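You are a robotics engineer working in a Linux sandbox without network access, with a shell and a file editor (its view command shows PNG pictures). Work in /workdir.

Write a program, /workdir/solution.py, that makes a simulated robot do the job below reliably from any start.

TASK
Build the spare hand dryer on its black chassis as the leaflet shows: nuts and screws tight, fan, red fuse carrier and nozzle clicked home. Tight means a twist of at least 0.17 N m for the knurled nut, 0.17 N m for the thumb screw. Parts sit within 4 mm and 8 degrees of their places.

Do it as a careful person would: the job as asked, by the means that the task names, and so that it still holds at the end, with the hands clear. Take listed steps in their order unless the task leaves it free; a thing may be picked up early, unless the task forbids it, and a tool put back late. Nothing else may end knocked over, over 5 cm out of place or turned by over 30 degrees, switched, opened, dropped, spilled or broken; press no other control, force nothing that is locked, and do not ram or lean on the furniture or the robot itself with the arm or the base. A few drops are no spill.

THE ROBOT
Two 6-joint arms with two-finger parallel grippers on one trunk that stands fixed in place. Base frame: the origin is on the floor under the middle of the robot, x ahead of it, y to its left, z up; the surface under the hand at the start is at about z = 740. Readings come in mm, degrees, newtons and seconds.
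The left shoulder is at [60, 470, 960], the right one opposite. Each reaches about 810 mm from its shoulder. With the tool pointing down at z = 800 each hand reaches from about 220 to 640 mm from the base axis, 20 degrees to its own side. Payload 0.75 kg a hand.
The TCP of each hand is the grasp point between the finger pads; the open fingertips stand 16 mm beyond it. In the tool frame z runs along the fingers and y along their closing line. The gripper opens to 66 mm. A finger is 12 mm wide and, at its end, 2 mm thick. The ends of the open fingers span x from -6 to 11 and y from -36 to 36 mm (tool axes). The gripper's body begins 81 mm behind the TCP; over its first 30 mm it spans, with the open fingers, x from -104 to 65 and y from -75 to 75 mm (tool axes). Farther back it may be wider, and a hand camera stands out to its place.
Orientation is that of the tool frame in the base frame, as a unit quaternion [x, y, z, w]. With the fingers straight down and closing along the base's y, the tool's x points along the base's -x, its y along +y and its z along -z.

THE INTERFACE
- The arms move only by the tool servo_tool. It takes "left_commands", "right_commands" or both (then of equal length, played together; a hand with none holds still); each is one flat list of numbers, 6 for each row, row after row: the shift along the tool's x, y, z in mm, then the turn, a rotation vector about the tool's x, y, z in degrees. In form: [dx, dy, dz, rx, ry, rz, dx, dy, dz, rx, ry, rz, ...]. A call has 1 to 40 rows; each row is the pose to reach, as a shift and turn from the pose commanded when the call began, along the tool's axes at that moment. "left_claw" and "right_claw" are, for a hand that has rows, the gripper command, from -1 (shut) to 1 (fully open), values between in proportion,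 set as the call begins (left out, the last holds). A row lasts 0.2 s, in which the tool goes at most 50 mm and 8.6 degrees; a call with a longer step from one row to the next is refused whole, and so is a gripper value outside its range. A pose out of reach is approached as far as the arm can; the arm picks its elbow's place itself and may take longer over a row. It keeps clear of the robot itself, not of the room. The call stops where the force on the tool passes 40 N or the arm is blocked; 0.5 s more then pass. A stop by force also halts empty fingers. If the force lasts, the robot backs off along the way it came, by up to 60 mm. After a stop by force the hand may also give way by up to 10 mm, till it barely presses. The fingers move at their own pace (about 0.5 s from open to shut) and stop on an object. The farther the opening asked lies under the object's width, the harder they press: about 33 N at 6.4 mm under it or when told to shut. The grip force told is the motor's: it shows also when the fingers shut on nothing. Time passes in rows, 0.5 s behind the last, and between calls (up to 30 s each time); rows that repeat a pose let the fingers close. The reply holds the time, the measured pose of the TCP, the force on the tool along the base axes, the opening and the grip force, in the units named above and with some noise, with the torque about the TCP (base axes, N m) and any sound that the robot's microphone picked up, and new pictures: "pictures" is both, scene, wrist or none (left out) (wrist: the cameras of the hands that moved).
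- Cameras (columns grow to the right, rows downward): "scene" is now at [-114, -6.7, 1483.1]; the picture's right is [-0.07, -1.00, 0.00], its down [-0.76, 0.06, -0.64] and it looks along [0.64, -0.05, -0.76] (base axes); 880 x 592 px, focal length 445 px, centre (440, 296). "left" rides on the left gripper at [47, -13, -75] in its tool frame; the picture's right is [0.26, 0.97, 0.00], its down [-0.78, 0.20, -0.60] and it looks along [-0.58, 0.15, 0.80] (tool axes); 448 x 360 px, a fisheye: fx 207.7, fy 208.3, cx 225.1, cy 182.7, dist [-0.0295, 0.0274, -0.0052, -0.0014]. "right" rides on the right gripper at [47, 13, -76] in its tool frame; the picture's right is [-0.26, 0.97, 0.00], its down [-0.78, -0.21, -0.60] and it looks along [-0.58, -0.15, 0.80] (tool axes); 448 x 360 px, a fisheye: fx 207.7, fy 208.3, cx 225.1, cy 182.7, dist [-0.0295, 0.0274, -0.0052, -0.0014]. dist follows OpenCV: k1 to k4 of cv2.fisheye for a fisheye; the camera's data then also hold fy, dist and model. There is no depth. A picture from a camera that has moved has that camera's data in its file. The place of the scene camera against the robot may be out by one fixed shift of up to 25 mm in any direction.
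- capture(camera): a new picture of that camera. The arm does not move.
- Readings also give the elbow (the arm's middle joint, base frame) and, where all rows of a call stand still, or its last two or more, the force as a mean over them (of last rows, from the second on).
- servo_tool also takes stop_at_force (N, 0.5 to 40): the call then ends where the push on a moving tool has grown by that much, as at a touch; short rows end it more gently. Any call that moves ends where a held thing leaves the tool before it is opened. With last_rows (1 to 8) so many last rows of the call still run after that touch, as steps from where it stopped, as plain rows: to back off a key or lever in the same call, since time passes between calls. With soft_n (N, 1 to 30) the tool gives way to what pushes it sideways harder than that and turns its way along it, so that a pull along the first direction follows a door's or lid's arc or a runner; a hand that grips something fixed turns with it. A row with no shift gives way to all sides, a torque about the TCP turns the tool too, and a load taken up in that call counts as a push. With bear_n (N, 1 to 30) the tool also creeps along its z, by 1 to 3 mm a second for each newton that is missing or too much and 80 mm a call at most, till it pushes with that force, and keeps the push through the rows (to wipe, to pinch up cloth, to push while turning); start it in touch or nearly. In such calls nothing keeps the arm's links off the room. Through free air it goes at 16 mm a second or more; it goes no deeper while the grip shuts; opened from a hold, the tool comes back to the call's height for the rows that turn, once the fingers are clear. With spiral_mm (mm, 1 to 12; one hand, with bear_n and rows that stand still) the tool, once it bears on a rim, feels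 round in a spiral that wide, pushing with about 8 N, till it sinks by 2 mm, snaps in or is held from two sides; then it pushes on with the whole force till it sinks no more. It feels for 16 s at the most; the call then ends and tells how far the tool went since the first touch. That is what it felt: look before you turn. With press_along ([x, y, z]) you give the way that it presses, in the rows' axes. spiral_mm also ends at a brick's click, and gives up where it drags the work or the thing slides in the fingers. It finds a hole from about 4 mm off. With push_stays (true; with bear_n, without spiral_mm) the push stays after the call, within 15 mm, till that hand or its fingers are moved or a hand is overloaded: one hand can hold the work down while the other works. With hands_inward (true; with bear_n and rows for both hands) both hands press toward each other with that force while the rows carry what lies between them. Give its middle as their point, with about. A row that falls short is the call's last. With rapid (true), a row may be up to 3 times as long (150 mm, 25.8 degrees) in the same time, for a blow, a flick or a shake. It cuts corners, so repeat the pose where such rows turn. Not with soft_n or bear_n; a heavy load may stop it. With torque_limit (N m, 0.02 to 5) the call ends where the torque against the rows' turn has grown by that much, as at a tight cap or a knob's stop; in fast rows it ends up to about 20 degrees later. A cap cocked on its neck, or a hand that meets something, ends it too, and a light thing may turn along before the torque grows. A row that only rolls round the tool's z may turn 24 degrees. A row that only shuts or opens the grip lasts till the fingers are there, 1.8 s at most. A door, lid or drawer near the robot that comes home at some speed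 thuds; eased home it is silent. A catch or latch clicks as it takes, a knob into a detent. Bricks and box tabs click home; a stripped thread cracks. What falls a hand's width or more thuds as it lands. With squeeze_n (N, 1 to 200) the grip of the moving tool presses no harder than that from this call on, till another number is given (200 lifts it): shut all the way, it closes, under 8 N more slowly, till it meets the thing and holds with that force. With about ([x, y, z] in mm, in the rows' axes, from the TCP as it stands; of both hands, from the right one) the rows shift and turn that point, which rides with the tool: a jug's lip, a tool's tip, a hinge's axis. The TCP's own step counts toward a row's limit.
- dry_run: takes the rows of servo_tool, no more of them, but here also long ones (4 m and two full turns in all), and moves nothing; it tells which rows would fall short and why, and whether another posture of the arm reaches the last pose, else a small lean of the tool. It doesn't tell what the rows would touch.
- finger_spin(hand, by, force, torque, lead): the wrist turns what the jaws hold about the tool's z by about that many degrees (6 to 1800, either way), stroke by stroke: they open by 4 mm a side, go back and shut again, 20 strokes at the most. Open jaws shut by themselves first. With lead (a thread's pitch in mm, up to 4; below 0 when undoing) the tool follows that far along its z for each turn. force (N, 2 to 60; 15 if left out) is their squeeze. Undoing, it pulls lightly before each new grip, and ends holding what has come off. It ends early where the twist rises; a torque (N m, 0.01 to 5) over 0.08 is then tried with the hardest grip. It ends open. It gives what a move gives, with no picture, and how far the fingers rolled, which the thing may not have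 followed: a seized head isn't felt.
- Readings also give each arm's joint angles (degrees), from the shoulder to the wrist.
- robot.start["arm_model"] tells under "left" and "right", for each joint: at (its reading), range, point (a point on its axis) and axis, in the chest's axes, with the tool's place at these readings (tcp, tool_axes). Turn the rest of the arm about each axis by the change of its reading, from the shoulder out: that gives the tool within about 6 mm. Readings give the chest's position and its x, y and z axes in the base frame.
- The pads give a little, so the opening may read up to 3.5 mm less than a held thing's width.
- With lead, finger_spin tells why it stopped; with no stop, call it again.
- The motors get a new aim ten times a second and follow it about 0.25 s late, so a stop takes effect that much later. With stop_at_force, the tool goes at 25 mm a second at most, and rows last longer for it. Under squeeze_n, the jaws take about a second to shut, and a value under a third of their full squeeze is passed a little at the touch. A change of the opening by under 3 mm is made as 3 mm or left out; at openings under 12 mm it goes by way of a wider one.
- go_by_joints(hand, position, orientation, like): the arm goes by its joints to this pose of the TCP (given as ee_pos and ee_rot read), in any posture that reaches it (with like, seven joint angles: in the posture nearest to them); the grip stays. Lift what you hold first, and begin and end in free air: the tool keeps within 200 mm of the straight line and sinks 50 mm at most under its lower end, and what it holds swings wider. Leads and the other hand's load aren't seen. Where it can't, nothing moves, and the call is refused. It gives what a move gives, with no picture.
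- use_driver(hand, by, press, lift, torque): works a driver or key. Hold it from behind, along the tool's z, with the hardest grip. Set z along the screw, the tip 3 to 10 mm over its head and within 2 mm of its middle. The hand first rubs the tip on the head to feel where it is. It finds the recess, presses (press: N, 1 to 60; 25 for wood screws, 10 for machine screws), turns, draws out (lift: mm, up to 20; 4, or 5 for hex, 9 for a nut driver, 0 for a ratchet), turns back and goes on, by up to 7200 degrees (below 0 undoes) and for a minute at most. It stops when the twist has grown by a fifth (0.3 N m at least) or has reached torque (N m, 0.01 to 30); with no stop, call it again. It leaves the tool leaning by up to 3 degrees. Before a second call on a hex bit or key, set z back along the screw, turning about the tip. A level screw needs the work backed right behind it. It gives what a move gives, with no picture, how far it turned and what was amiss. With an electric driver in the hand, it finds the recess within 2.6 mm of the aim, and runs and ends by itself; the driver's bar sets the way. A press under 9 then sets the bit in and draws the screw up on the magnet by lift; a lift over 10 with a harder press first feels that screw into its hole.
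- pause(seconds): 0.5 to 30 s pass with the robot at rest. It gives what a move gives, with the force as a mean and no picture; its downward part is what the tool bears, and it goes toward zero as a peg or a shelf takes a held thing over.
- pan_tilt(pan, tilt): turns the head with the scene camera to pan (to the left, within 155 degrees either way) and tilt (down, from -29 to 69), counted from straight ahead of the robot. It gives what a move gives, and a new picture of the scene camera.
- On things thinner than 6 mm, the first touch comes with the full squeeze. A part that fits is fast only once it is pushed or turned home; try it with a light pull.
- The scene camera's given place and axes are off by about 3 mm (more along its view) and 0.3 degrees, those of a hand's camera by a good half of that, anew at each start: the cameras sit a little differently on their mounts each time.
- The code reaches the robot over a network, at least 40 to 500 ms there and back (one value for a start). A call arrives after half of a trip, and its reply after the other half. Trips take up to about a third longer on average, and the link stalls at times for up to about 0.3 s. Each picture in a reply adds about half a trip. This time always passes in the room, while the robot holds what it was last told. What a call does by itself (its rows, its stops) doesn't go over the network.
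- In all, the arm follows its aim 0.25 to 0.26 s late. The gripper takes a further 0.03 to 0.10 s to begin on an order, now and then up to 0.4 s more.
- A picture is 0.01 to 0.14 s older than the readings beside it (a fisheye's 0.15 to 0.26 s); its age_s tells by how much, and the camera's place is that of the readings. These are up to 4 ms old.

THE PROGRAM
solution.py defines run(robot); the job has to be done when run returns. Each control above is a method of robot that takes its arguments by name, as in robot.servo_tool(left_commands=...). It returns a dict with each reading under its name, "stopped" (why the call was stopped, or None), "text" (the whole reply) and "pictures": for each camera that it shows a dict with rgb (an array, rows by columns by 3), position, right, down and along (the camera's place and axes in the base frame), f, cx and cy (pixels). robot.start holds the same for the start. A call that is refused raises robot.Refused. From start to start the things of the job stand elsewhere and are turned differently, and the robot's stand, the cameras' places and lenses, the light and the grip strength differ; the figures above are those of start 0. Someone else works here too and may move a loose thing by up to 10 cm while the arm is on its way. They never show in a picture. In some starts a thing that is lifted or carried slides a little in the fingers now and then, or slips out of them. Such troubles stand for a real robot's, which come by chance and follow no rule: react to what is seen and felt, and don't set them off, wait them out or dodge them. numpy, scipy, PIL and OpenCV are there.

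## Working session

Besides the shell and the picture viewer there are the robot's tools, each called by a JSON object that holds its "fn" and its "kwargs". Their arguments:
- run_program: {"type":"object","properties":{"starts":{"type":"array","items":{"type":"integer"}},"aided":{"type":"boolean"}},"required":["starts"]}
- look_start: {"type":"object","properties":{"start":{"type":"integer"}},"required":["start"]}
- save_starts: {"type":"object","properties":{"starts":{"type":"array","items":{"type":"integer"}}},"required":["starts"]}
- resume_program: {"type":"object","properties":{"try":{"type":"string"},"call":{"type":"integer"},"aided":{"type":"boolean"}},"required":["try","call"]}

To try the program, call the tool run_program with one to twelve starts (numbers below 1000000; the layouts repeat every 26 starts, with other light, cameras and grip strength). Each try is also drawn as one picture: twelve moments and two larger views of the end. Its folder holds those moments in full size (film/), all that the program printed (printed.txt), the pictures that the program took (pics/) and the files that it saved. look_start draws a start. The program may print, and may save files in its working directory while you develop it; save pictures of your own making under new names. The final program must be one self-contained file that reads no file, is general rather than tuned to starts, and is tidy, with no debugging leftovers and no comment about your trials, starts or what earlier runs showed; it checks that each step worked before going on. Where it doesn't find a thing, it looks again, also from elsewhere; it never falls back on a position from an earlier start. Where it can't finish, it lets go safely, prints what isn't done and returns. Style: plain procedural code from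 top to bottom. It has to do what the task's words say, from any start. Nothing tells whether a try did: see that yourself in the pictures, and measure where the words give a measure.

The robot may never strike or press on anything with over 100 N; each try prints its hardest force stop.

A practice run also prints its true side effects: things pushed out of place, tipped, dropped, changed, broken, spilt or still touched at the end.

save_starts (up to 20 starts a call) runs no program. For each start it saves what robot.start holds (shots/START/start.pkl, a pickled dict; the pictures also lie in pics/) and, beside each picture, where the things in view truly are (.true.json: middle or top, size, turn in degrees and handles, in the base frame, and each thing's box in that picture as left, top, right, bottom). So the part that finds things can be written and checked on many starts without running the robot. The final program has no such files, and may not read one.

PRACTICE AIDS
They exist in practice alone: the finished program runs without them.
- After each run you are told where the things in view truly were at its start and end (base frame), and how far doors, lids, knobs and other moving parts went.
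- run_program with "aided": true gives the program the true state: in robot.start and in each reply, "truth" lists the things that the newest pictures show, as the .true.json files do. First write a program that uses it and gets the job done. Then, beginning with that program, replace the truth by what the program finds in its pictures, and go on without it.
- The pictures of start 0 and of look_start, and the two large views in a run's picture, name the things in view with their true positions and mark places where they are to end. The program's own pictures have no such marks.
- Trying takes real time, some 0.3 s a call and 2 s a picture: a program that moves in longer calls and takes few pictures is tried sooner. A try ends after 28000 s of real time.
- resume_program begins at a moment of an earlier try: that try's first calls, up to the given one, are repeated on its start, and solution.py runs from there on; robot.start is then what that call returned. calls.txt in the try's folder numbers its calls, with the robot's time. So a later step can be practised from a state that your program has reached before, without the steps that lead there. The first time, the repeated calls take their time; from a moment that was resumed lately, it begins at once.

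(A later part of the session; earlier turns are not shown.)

View /workdir/pics/m.png

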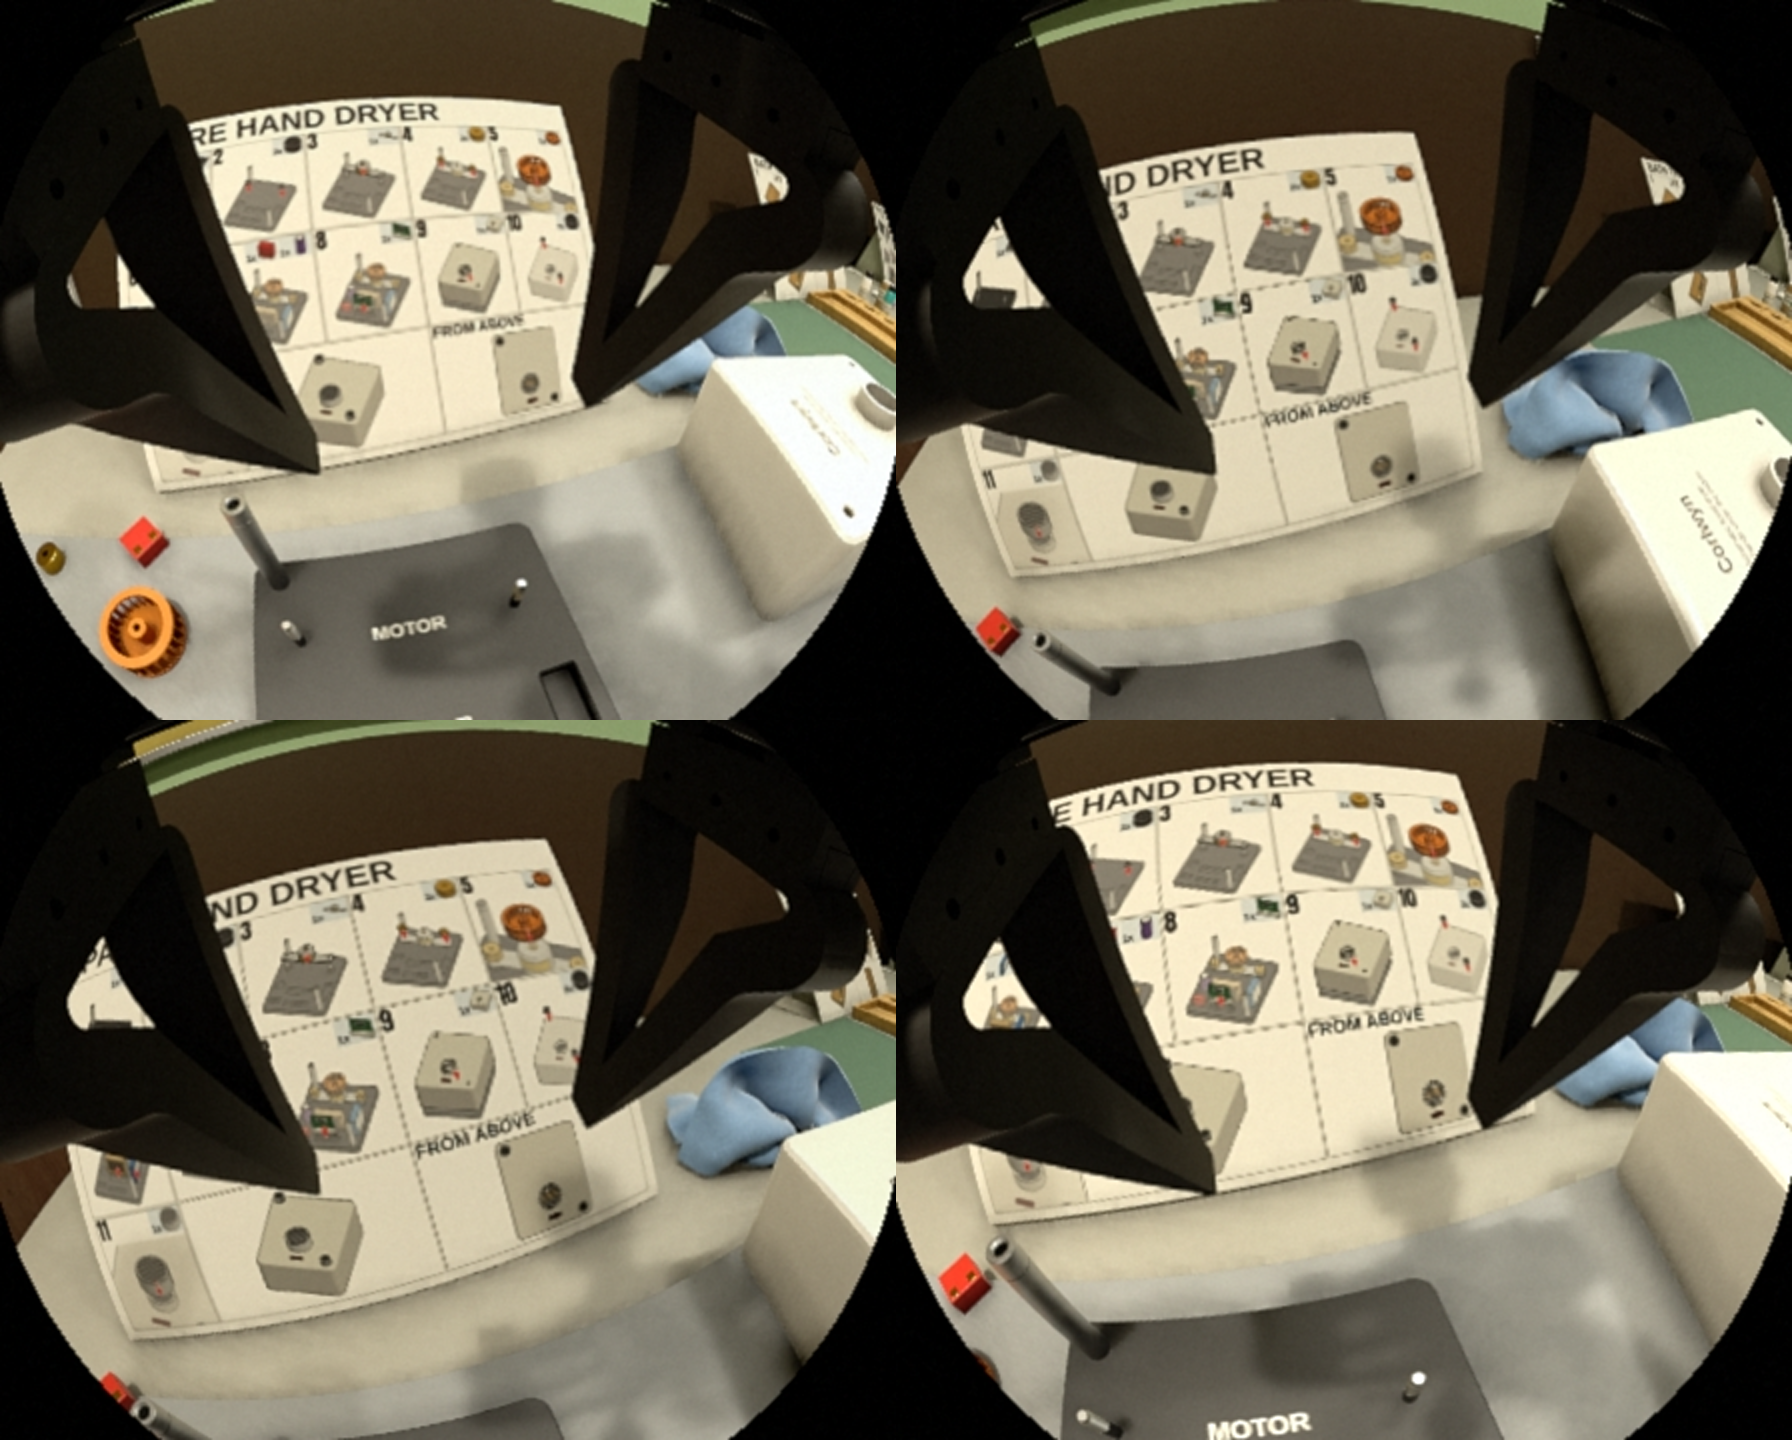

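View /workdir/pics/m2.png

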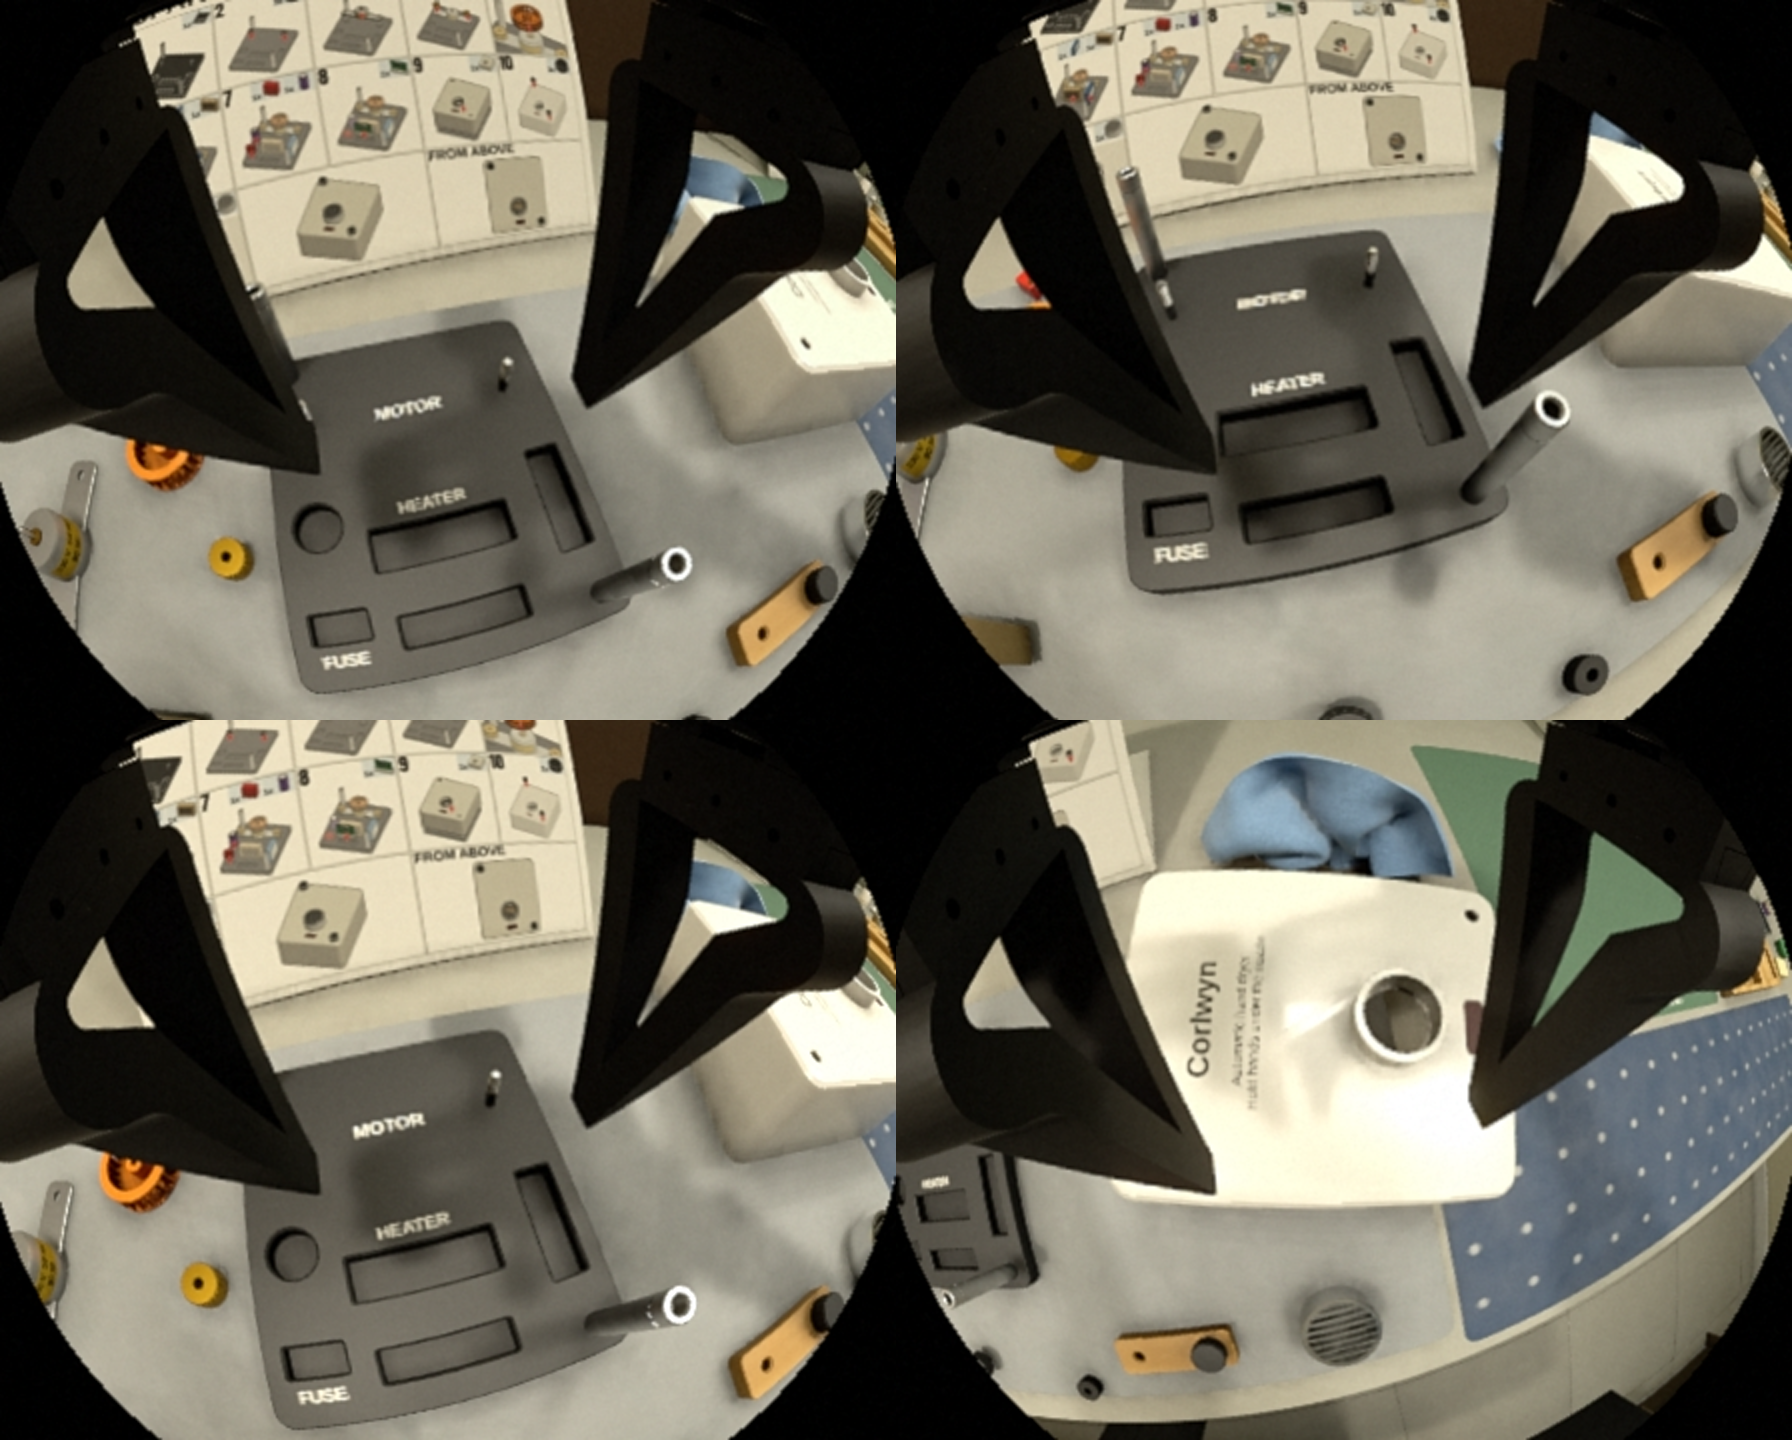

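View /workdir/pics/m3.png

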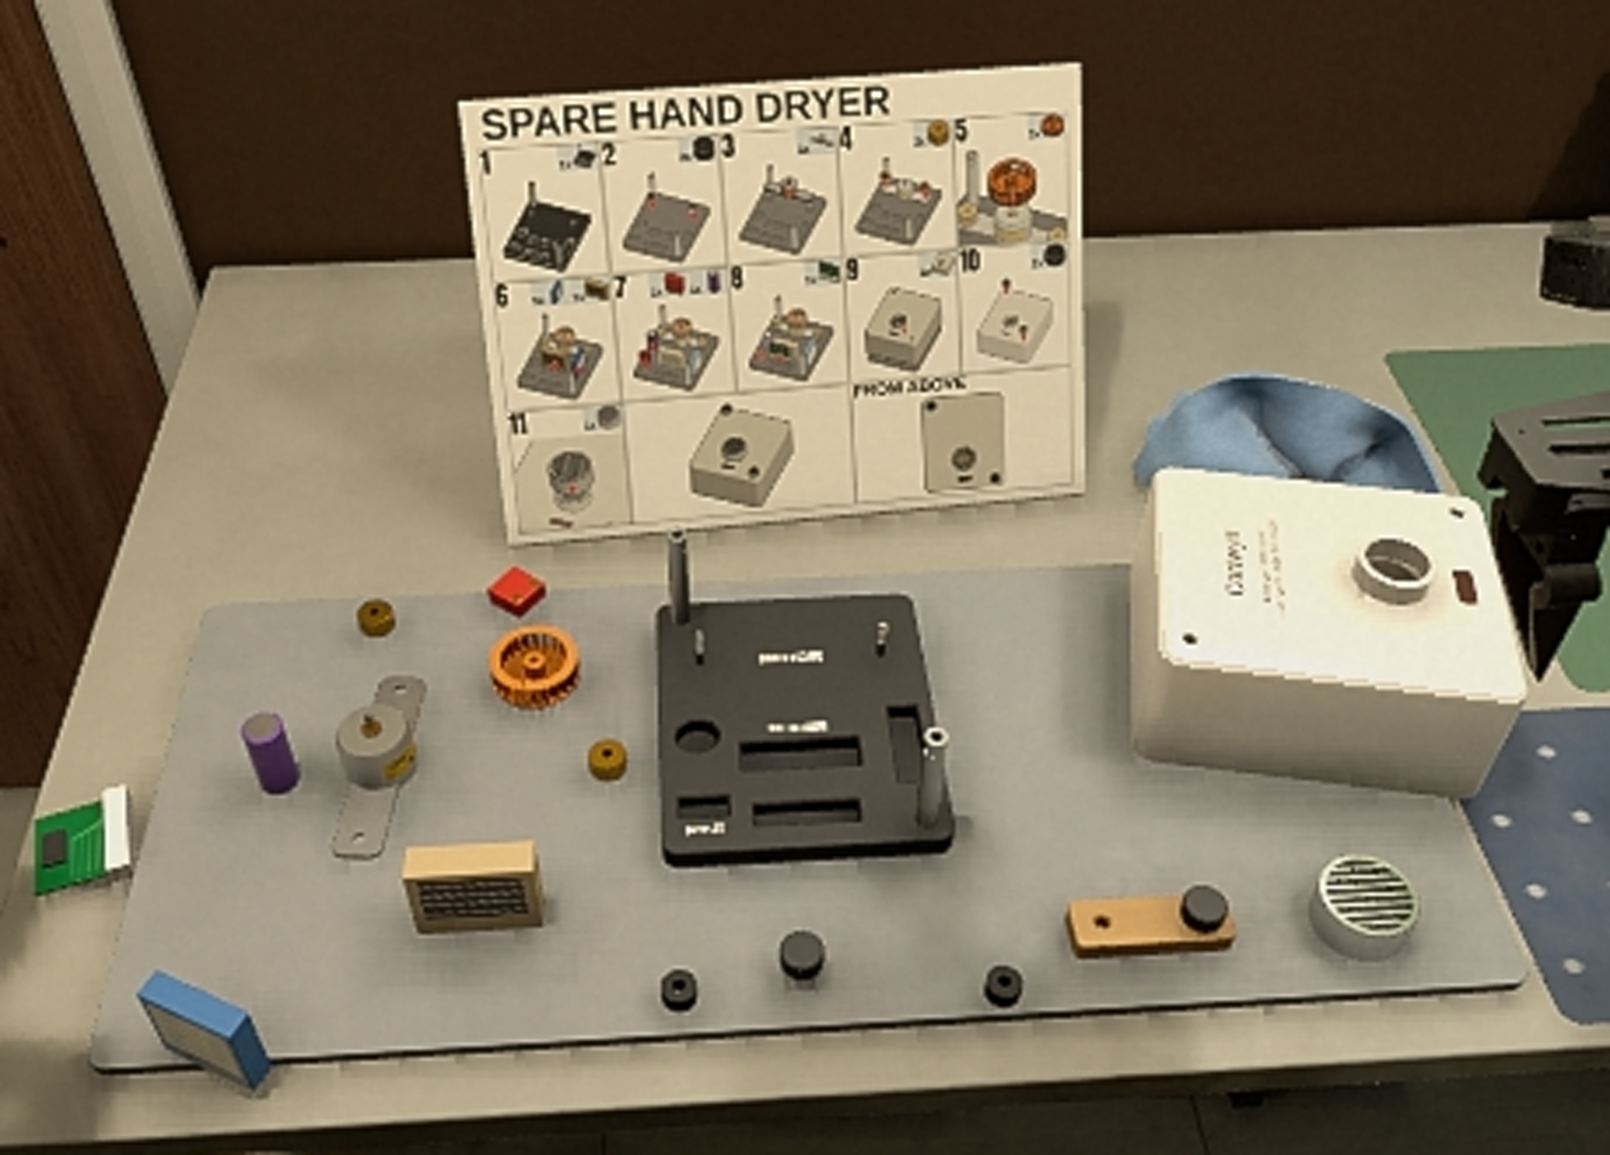

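```bash
cd /workdir; python3 -c "
import json,glob
for f in glob.glob('shots/*/pics/*.true.json'):
  for t in json.load(open(f))['things']:
    if t['name'] not in ('motor','dryer cover','heater cassette','sensor board','air filter','capacitor','motor mount','fan wheel','fuse carrier','nozzle','knurled nut','thumb screw','grey work board'): print(f,t)
"; which gcc g++ cc clang; python3 -c "import numba" ; python3 -c "import torch"; python3 -c "import matplotlib"; python3 --version
python3 -c "
import pickle,numpy as np
for s in (0,1,8,19):
  r=pickle.load(open(f'shots/{s}/start.pkl','rb'))
  for h in ('left','right'):
    m=r['arm_model'][h]; P=np.array(m['point']); 
    print(s,h,m['at'],np.linalg.norm(P[3]-P[1]).round(1),np.linalg.norm(P[5]-P[3]).round(1),np.linalg.norm(m['tcp']-P[5]).round(1), P[1], r['chest position'])
    u=P[3]-P[1]; v=P[5]-P[3]; w=m['tcp']-P[5]
    el=lambda a:np.degrees(np.arctan2(a[2],np.hypot(a[0],a[1])))
    print('   ',el(u)+m['at'][1], np.degrees(np.arccos(u@v/np.linalg.norm(u)/np.linalg.norm(v)))-m['at'][3], np.degrees(np.arccos(w@v/np.linalg.norm(w)/np.linalg.norm(v)))-m['at'][5])
    c=r['pictures'][h]; print('   ',c['f'],c['fy'],c['cx'],c['cy'],c['dist'])
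    from scipy.spatial.transform import Rotation as Rot
    R=Rot.from_quat(r[h+'_ee_rot']).as_matrix(); print('   ',(R.T@(np.array(c['position'])-r[h+'_ee_pos'])).round(1),(R.T@c['right']).round(3),(R.T@c['along']).round(3))
  c=r['pictures']['scene']; print(c['position'],c['f'],c['cx'],c['cy'],c['rgb'].shape,r['head pan, tilt'])
"
```

```text
shots/20/pics/000_scene.true.json {'name': 'dryer chassis', 'centre': [520.0, -170.0, 795.0], 'size': [171.0, 201.0, 92.0], 'yaw': -90.0, 'tilt': 0, 'foot_top_z': [749.0, 841.0], 'box': [454, 247, 532, 311]}
shots/20/pics/000_right.true.json {'name': 'dryer chassis', 'centre': [520.0, -170.0, 795.0], 'size': [171.0, 201.0, 92.0], 'yaw': -90.0, 'tilt': 0, 'foot_top_z': [749.0, 841.0], 'box': [181, 142, 271, 232]}
shots/20/pics/000_left.true.json {'name': 'dryer chassis', 'centre': [520.0, -170.0, 795.0], 'size': [171.0, 201.0, 92.0], 'yaw': -90.0, 'tilt': 0, 'foot_top_z': [749.0, 841.0], 'box': [18, 91, 107, 149]}
Python 3.13.15
0 left [41.18, 10.22, 0.0, 86.73, 0.01, 84.3, 40.91] 305.9 300.0 199.7 [ 60. 470.   0.] [-0.1, 0.0, 959.9]
    78.7746203813459 -11.225313539914055 -0.011406886559271356
    207.7 208.3 225.1 182.7 [-0.0295  0.0274 -0.0052 -0.0014]
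    [ 47.2 -11.7 -75.1] [ 0.257  0.966 -0.001] [-0.575  0.153  0.804]
0 right [60.57, 16.89, 0.0, 64.78, 0.08, 99.54, 60.22] 305.9 300.1 199.7 [  60. -470.    0.] [-0.1, 0.0, 959.9]
    78.78445546094919 -11.201459312384358 -0.00044432629050561445
    207.7 208.3 225.1 182.7 [-0.0295  0.0274 -0.0052 -0.0014]
    [ 47.   12.7 -75.9] [-0.256  0.967  0.001] [-0.574 -0.152  0.804]
[-114.    -6.7 1483.1] 445.3 440.0 296.0 (592, 880, 3) [-4.2, 49.9]
1 left [42.05, 13.52, 0.0, 82.38, 0.11, 85.3, 41.82] 305.9 300.0 199.7 [ 60. 470.   0.] [0.0, 0.1, 960.2]
    78.77850160493276 -11.210249544198405 -0.006642700628006537
    207.7 208.3 225.1 182.7 [-0.0295  0.0274 -0.0052 -0.0014]
    [ 48.2 -13.1 -75.3] [ 0.256  0.967 -0.001] [-0.576  0.153  0.803]
1 right [51.78, 15.93, 0.0, 74.16, 0.1, 91.2, 51.45] 305.8 300.0 199.8 [  60. -470.    0.] [0.0, 0.1, 960.2]
    78.76355891839783 -11.250047394463927 0.022284411265019344
    207.7 208.3 225.1 182.7 [-0.0295  0.0274 -0.0052 -0.0014]
    [ 47.   12.3 -75.9] [-0.259  0.966  0.001] [-0.576 -0.155  0.803]
[-111.9  -15.5 1487.4] 349.4 440.0 296.0 (592, 880, 3) [-9.3, 47.3]
8 left [52.3, 19.26, 0.0, 65.99, 0.11, 95.99, 52.0] 305.9 299.9 199.7 [ 60. 470.   0.] [0.0, -0.1, 959.7]
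    78.77228169415243 -11.220554395932467 -0.034810961579935906
    207.7 208.3 225.1 182.7 [-0.0295  0.0274 -0.0052 -0.0014]
    [ 46.  -12.  -75.2] [ 0.258  0.966 -0.   ] [-0.576  0.154  0.803]
8 right [51.04, 12.59, 0.0, 85.63, 0.03, 83.0, 50.72] 305.8 300.0 199.7 [  60. -470.    0.] [0.0, -0.1, 959.7]
    78.77325265260171 -11.225820741745025 -0.020105636904148128
    207.7 208.3 225.1 182.7 [-0.0295  0.0274 -0.0052 -0.0014]
    [ 46.9  12.6 -76.1] [-0.257  0.966  0.   ] [-0.575 -0.153  0.803]
[-116.3  -29.1 1485.8] 335.8 440.0 296.0 (592, 880, 3) [-17.8, 48.3]
19 left [31.05, -8.42, 0.01, 111.88, -0.04, 77.68, 30.9] 305.9 300.1 199.7 [ 60. 470.   0.] [-0.0, -0.1, 960.0]
    78.78073083037167 -11.208274665662955 -0.02923072347888933
    207.7 208.3 225.1 182.7 [-0.0295  0.0274 -0.0052 -0.0014]
    [ 48.1 -13.1 -75.4] [ 0.256  0.967 -0.002] [-0.577  0.155  0.802]
19 right [56.14, 36.14, 0.0, 50.16, 0.12, 95.14, 55.55] 305.9 300.0 199.8 [  60. -470.    0.] [-0.0, -0.1, 960.0]
    78.75888915930767 -11.248813570901703 0.01593927330321776
    207.7 208.3 225.1 182.7 [-0.0295  0.0274 -0.0052 -0.0014]
    [ 47.1  12.2 -76. ] [-0.256  0.967  0.   ] [-0.578 -0.153  0.802]
[-115.8    7.5 1481. ] 406.5 440.0 296.0 (592, 880, 3) [4.8, 51.2]which: no gcc in (/usr/local/sbin:/usr/local/bin:/usr/sbin:/usr/bin:/sbin:/bin)
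which: no g++ in (/usr/local/sbin:/usr/local/bin:/usr/sbin:/usr/bin:/sbin:/bin)
which: no cc in (/usr/local/sbin:/usr/local/bin:/usr/sbin:/usr/bin:/sbin:/bin)
which: no clang in (/usr/local/sbin:/usr/local/bin:/usr/sbin:/usr/bin:/sbin:/bin)
Traceback (most recent call last):
  File "<string>", line 1, in <module>
    import numba
ModuleNotFoundError: No module named 'numba'
Traceback (most recent call last):
  File "<string>", line 1, in <module>
    import torch
ModuleNotFoundError: No module named 'torch'
Traceback (most recent call last):
  File "<string>", line 1, in <module>
    import matplotlib
ModuleNotFoundError: No module named 'matplotlib'
```

```bash
cd /workdir; cat > dev/base.py <<'EOF'
import numpy as np, cv2, pickle
from scipy.spatial.transform import Rotation as Rot
np.set_printoptions(precision=2, suppress=True, linewidth=160)
S = {}
LOG=[]
def setup(robot):
    S['robot']=robot; S['r']=robot.start
    LOG.append(('start',{},robot.start))
def save():
    pickle.dump(LOG,open('log.pkl','wb'))
def call(name, **kw):
    r=getattr(S['robot'],name)(**kw)
    if 'left_ee_pos' in r: S['r']=r
    else: r={**{k:v for k,v in S['r'].items() if k not in ('pictures','truth')},**r}
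    LOG.append((name,kw,r))
    return r
def pose(h):
    r=S['r']; return np.array(r[h+'_ee_pos'],float), Rot.from_quat(r[h+'_ee_rot']).as_matrix()
def rot(ax,a): return Rot.from_euler(ax,a,degrees=True).as_matrix()
def down(yaw=0, pitch=0):
    return rot('z',yaw)@rot('y',-pitch)@np.diag([-1.,1,-1])
SG={'left':-1,'right':1}
def ik(h,p,R):
    s=SG[h]; w=np.array(p)-199.7*R[:,2]-[60,-470*s,960]
    az=np.arctan2(w[1],w[0]); rr=np.hypot(w[0],w[1]); d=np.linalg.norm(w)
    if d>603: return None
    bend=np.arccos((d*d-305.9**2-300**2)/(2*305.9*300))
    el=np.arctan2(w[2],rr)+np.arctan2(300*np.sin(bend),305.9+300*np.cos(bend))
    R2=Rot.from_euler('ZY',[az,bend-el]).as_matrix()
    M=R2.T@np.column_stack([R[:,2],R[:,1],-R[:,0]])
    a,b,c=Rot.from_matrix(M).as_euler('XYX',degrees=True)
    return np.array([s*np.degrees(az),78.77-np.degrees(el),np.degrees(bend)+11.22,s*a,b,s*c])
def step(h,d,w=(0,0,0),hold=0,**kw):
    p0,R0=pose(h); d=R0.T@np.array(d,float); w=R0.T@np.array(w,float)
    n=int(max(1,np.ceil(np.linalg.norm(d)/kw.pop('mm',35)),np.ceil(np.linalg.norm(w)/8)))
    rows=[]
    for i in list(range(1,n+1))+[n]*hold: rows+=list(d*i/n)+list(w*i/n)
    return call('servo_tool',**{h+'_commands':[float(x) for x in rows]},**kw)
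def move(h,p,R,**kw):
    if ik(h,p,R) is None: print('unreachable',h,p); return None
    p0,R0=pose(h)
    r=step(h,np.array(p,float)-p0,Rot.from_matrix(R@R0.T).as_rotvec(degrees=True),**kw)
    if r['stopped']: print('STOP',r['stopped'])
    return r
def err(h,p,R):
    p0,R0=pose(h); return p0-p, Rot.from_matrix(R0@R.T).as_rotvec(degrees=True)
EOF
cat dev/base.py > solution.py; cat >> solution.py <<'EOF'
def run(robot):
    setup(robot)
    move('left',[300,380,1050],down(0))
    h='right'
    rng=np.random.default_rng(0)
    ch=np.array([t for t in robot.start['truth'] if t['name']=='grey work board'][0]['centre'])+[35,0,0]
    for h in ('right','left'):
        n=0
        while n<22:
            yaw=SG[h]*rng.uniform(-20,110); pit=rng.uniform(-20,40)
            R=down(yaw,pit)@rot('x',rng.uniform(-15,15))
            along=R@np.array([-.8,0,.6])*0+R@np.array([-.35,0,.94])
            tgt=ch+[rng.uniform(-70,50),rng.uniform(-50,50),10]
            cam=tgt-along*rng.uniform(190,290); p=cam-R@np.array([47,0,-75])
            q=ik(h,p,R)
            if q is None or q[2]<25 or p[2]<885 or abs(q[3])>80 or q[4]>120 or abs(q[5])>150 or q[4]<15: continue
            n+=1
            move(h,p,R,hold=2); e1=err(h,p,R)
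            r=call('capture',camera=h)
            print(h,p,q,e1,r[h+'_joint angles'],r[h+'_wrist_force'])
        if h=='right':
            move(h,[420,-100,900],down(40,10))
            for k in range(3):
              for d in [(1,0,0)]*4+[(-1,0,0)]*6:
                p0=pose(h)[0]; r=step(h,np.roll(d,k),hold=1); print(np.roll(d,k),pose(h)[0]-p0,r[h+'_wrist_force'],r['clock'])
        move(h,[300,-380*SG[h],1050],down(0))
    save()
EOF
```

```text
(no output)
```

{"fn": "run_program", "kwargs": {"starts": [0], "aided": true}}

```text
start 0: the program ran to its end; ended at 185 s after 122 calls; force stops 0; side effects: none; picture: runs/005_start0/film.png
truly, at the start (base frame, mm): motor middle [508.0, 186.0, 774.0], turned -6.0 degrees; dryer cover middle [547.0, -397.0, 802.0], turned -13.0 degrees; heater cassette middle [395.0, 118.0, 777.0], turned -90.0 degrees; sensor board middle [463.0, 356.0, 746.0], turned 15.0 degrees; air filter middle [317.0, 250.0, 777.0], turned -29.0 degrees; capacitor middle [500.0, 246.0, 775.0], turned -152.0 degrees; motor mount middle [328.0, -167.0, 755.0], turned -133.0 degrees; motor mount middle [337.0, 8.0, 755.0], turned 116.0 degrees; fan wheel middle [575.0, 94.0, 758.0], turned 167.0 degrees; fuse carrier middle [646.0, 109.0, 756.0], turned 141.0 degrees; nozzle middle [360.0, -375.0, 762.0], turned -90.0 degrees; knurled nut middle [627.0, 201.0, 756.0], turned -52.0 degrees; thumb screw middle [348.0, -59.0, 760.0], turned -27.0 degrees; knurled nut middle [497.0, 47.0, 756.0], turned -100.0 degrees; thumb screw middle [360.0, -283.0, 764.0], turned 90.0 degrees; grey work board middle [485.0, -70.0, 751.0], turned -90.0 degrees
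truly, at the end (base frame, mm): motor middle [508.0, 186.0, 774.0], turned -6.0 degrees; dryer cover middle [547.0, -397.0, 802.0], turned -13.0 degrees; heater cassette middle [395.0, 118.0, 777.0], turned -90.0 degrees; sensor board middle [463.0, 356.0, 746.0], turned 15.0 degrees; air filter middle [317.0, 250.0, 777.0], turned -29.0 degrees; capacitor middle [500.0, 246.0, 775.0], turned -152.0 degrees; motor mount middle [328.0, -167.0, 755.0], turned -133.0 degrees; motor mount middle [337.0, 8.0, 755.0], turned 116.0 degrees; fan wheel middle [575.0, 94.0, 758.0], turned 167.0 degrees; fuse carrier middle [646.0, 109.0, 756.0], turned 141.0 degrees; nozzle middle [360.0, -375.0, 762.0], turned -90.0 degrees; knurled nut middle [627.0, 201.0, 756.0], turned -52.0 degrees; thumb screw middle [348.0, -59.0, 760.0], turned -27.0 degrees; knurled nut middle [497.0, 47.0, 756.0], turned -100.0 degrees; thumb screw middle [360.0, -283.0, 764.0], turned 90.0 degrees
[551.8   61.33 885.26] [ 30.71  59.93  31.2   31.02  76.86 -68.91] (array([ 0.4 ,  1.37, 11.64]), array([-1.04, -0.22,  0.75])) [30.4, 57.9, 0.0, 33.4, 31.8, 76.0, -69.0] [-19.9, 12.1, -0.7]
left [468.62  63.6  896.34] [ 39.17  32.46  79.65  24.1   44.36 -44.03] (array([  0.18,   1.7 , -10.04]), array([ 0.28,  0.57, -0.81])) [38.8, 33.5, 0.0, 79.7, 25.0, 44.5, -45.8] [12.7, -9.0, -2.6]
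left [399.31  16.07 885.34] [ 58.28  30.12  86.8  -25.01  36.31  29.13] (array([0.99, 0.53, 4.56]), array([ 0.34, -0.6 ,  0.09])) [58.4, 29.8, 0.0, 86.5, -25.8, 37.1, 29.5] [1.7, 0.8, -1.4]
left [384.83  30.35 890.8 ] [ 56.49  30.29  81.49 -10.65  49.64  18.77] (array([-2.83, -0.35,  0.8 ]), array([-0.34, -0.13,  0.31])) [56.8, 29.8, 0.0, 82.2, -10.9, 49.1, 19.5] [-6.2, 7.0, -2.0]
left [427.9   62.43 908.48] [ 44.35  26.49  86.16  14.56  43.01 -18.1 ] (array([ 2.5 , -2.03, -4.18]), array([0.04, 0.68, 0.16])) [44.2, 27.6, 0.0, 85.0, 15.0, 43.7, -18.2] [9.3, -10.3, -1.9]
left [334.5  -33.82 896.71] [ 70.1   40.44  64.42 -28.33  66.02  63.56] (array([0.2 , 3.02, 7.89]), array([ 0.12, -0.79, -0.43])) [70.1, 39.1, 0.0, 65.5, -29.0, 66.0, 63.3] [-4.4, 15.7, -0.7]
left [447.29 -40.7  890.42] [ 58.07  48.28  51.5  -20.35  57.45  41.67] (array([-0.29, -0.8 , -0.12]), array([-0.31,  0.11,  0.49])) [58.1, 48.5, 0.0, 51.1, -20.3, 57.7, 42.2] [-11.5, 16.3, 0.3]
left [421.6    1.92 892.58] [49.85 48.87 45.64  7.48 77.84 33.61] (array([-0.8 , -0.72, -0.28]), array([0.28, 0.04, 0.02])) [50.0, 49.2, 0.0, 45.1, 7.3, 78.3, 33.9] [-13.4, 15.2, -1.1]
left [514.4    4.12 896.32] [ 43.1   56.09  33.16   9.07  70.85 -29.78] (array([-0.9 ,  0.18,  0.08]), array([-0.2 ,  0.41, -0.05])) [43.0, 56.1, 0.0, 33.1, 9.5, 71.2, -29.9] [-17.0, 16.2, -1.1]
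left [499.98  26.28 890.4 ] [ 45.1   54.22  36.24   0.45  76.02 -15.95] (array([  2.72,   1.32, -14.2 ]), array([ 0.59,  0.42, -0.23])) [44.8, 55.9, 0.0, 35.7, 0.4, 75.6, -16.5] [20.2, -18.7, -1.0]
left [412.24  22.64 898.12] [51.52 29.72 82.96  1.18 39.84  9.65] (array([ 0.06, -0.74,  2.88]), array([ 0.  , -0.52, -0.36])) [51.6, 29.5, 0.0, 82.9, 0.8, 40.0, 9.5] [9.9, -11.7, -1.4]
left [358.59 -43.88 901.27] [ 68.88  46.46  52.86 -29.35  72.48  60.99] (array([ 0.01,  0.38, 10.33]), array([-0.44, -0.27,  0.23])) [68.9, 45.7, 0.0, 52.4, -29.3, 73.4, 60.8] [-6.3, 17.6, -1.1]
left [477.87   4.16 928.97] [44.5  51.36 35.48 11.66 77.56 -9.55] (array([-1.47, -0.16,  0.43]), array([-0.15,  0.3 ,  0.38])) [44.5, 51.0, 0.0, 36.1, 11.9, 77.4, -9.2] [-16.8, 17.0, -3.2]
```

```bash
cd /workdir; ls runs/005_start0; sed -n 18,54p runs/005_start0/printed.txt | cut -c1-200; python3 -c "
import cv2, numpy as np, pickle
L=pickle.load(open('runs/005_start0/log.pkl','rb'))
ims=[list(r['pictures'].values())[0]['rgb'][...,::-1] for n,k,r in L if n=='capture']
print(len(ims))
ims=ims[0:12:2]+ims[22:34:2]
cv2.imwrite('pics/m.png',np.vstack([np.hstack(ims[i*4:i*4+4]) for i in range(3)]))
"
```

```text
calls.txt
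film
film.png
log.pkl
pics
printed.txt
solution.py
right [450.29 -88.65 886.75] [ 43.84  38.    66.43   1.45  68.82 -34.35] (array([ 0.31, -2.75, -0.65]), array([ 0.1 ,  0.2 , -1.24])) [43.6, 37.7, 0.0, 67.0, 1.5, 68.7, -33.4] [-11.6, -10.9, -1.1]
right [ 456.95 -127.16  952.86] [ 43.51  39.6   50.89  -7.1   93.3  -59.37] (array([0.75, 1.06, 0.34]), array([ 0.1 , -0.12,  0.  ])) [43.5, 39.8, 0.0, 50.5, -7.1, 93.3, -59.4] [-12.6, -12.8, -2.5]
right [ 530.82 -203.68  914.91] [ 23.75  41.04  56.62  15.87  82.92 -61.89] (array([1.78, 1.18, 2.19]), array([ 0.  , -0.19,  0.09])) [23.8, 41.4, 0.0, 55.5, 15.7, 83.5, -61.8] [-4.4, -2.1, 2.1]
right [ 424.56 -177.03  897.23] [ 35.05  17.15 101.33  12.4   45.2  -45.07] (array([-1.26, -0.07, -7.63]), array([-0.07,  0.76,  0.5 ])) [34.9, 18.1, 0.0, 101.5, 13.2, 45.1, -46.3] [9.3, 5.5, -2.0]
right [427.14 -65.56 900.79] [ 53.06  51.04  40.9  -14.68  95.8   -3.91] (array([-0.64,  0.36,  6.31]), array([ 0.2 , -0.38,  0.04])) [53.2, 50.5, 0.0, 40.7, -14.9, 96.2, -3.9] [-12.3, -17.5, -1.7]
[1 0 0] [-0.6  0.6  0.2] [3.7, 4.6, -2.8] 76.7
[1 0 0] [ 0.5 -0.9  0.2] [0.8, 1.8, -3.7] 78.0
[1 0 0] [ 0.8 -0.8  1. ] [-4.7, -2.7, -3.6] 79.3
[1 0 0] [ 0.9 -0.5  0.6] [-5.3, -3.7, -3.6] 80.6
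[-1  0  0] [0.2 0.1 0.3] [-2.2, -1.7, -2.3] 81.9
[-1  0  0] [0.1 0.1 0.2] [0.5, 0.9, -1.1] 83.1
[-1  0  0] [0.6 0.7 0.2] [7.0, 6.4, 0.5] 84.4
[-1  0  0] [-0.2 -0.1 -0.2] [8.4, 8.2, -0.5] 85.7
[-1  0  0] [-0.6 -0.6 -1.7] [9.6, 9.9, -0.9] 87.0
[-1  0  0] [-1.  -1.  -1.5] [11.9, 10.4, -1.5] 88.3
[0 1 0] [-0.8  0.2  0.1] [3.9, 3.0, -4.6] 89.7
[0 1 0] [0.  0.1 0.3] [4.1, 1.4, -3.5] 90.9
[0 1 0] [-0.4  0.2  0.2] [-1.5, -2.8, -3.9] 92.2
[0 1 0] [-0.2  1.4  1.3] [-2.8, -4.7, -3.3] 93.5
[ 0 -1  0] [0.2 0.3 0.3] [4.4, 3.0, -1.3] 94.8
[ 0 -1  0] [0.1 0.2 0.1] [6.8, 5.4, -0.6] 96.0
[ 0 -1  0] [0.1 0.3 0. ] [7.6, 7.3, -0.2] 97.4
[ 0 -1  0] [-0.5 -0.7 -0.4] [8.7, 9.1, -1.0] 98.7
[ 0 -1  0] [-0.4 -0.4 -1. ] [8.9, 10.9, -0.3] 99.9
[ 0 -1  0] [-1.  -0.9 -1.6] [7.9, 9.2, -2.0] 101.2
[0 0 1] [-0.1 -0.2  0.2] [6.7, 8.6, -3.5] 102.5
[0 0 1] [ 0.  -0.5  0.7] [6.5, 8.0, -3.3] 103.8
[0 0 1] [-0.3 -0.2  1.4] [6.5, 8.2, -3.0] 105.1
[0 0 1] [-0.6 -0.6 -0.1] [2.9, 4.4, -4.4] 106.3
[ 0  0 -1] [0.1 0.  0.3] [2.2, 2.2, -3.3] 107.6
[ 0  0 -1] [0.6 0.4 0.3] [6.2, 6.5, -1.1] 108.9
[ 0  0 -1] [0.2 0.2 0.2] [5.1, 6.1, -0.7] 110.2
[ 0  0 -1] [0.2 0.2 0.1] [3.5, 4.5, -0.7] 111.4
[ 0  0 -1] [0.2 0.2 0.3] [3.1, 4.4, -1.1] 112.7
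[ 0  0 -1] [0.5 0.4 0.2] [5.7, 7.1, -0.1] 114.0
left [498.08  82.24 885.65] [ 34.11  38.53  70.56  27.68  54.29 -68.87] (array([ 1.02,  4.56, -2.05]), array([0.59, 0.47, 0.64])) [33.8, 38.6, 0.0, 70.7, 27.1, 54.6, -68.1] [-8.2, 6.0, 0.7]
left [459.37  18.91 898.37] [48.86 40.45 61.88 -1.36 57.32 45.04] (array([-0.27,  0.59, -0.37]), array([ 0.36, -0.5 , -0.67])) [49.0, 40.3, 0.0, 62.2, -1.9, 57.2, 44.5] [-10.1, 13.1, -1.5]
44
```

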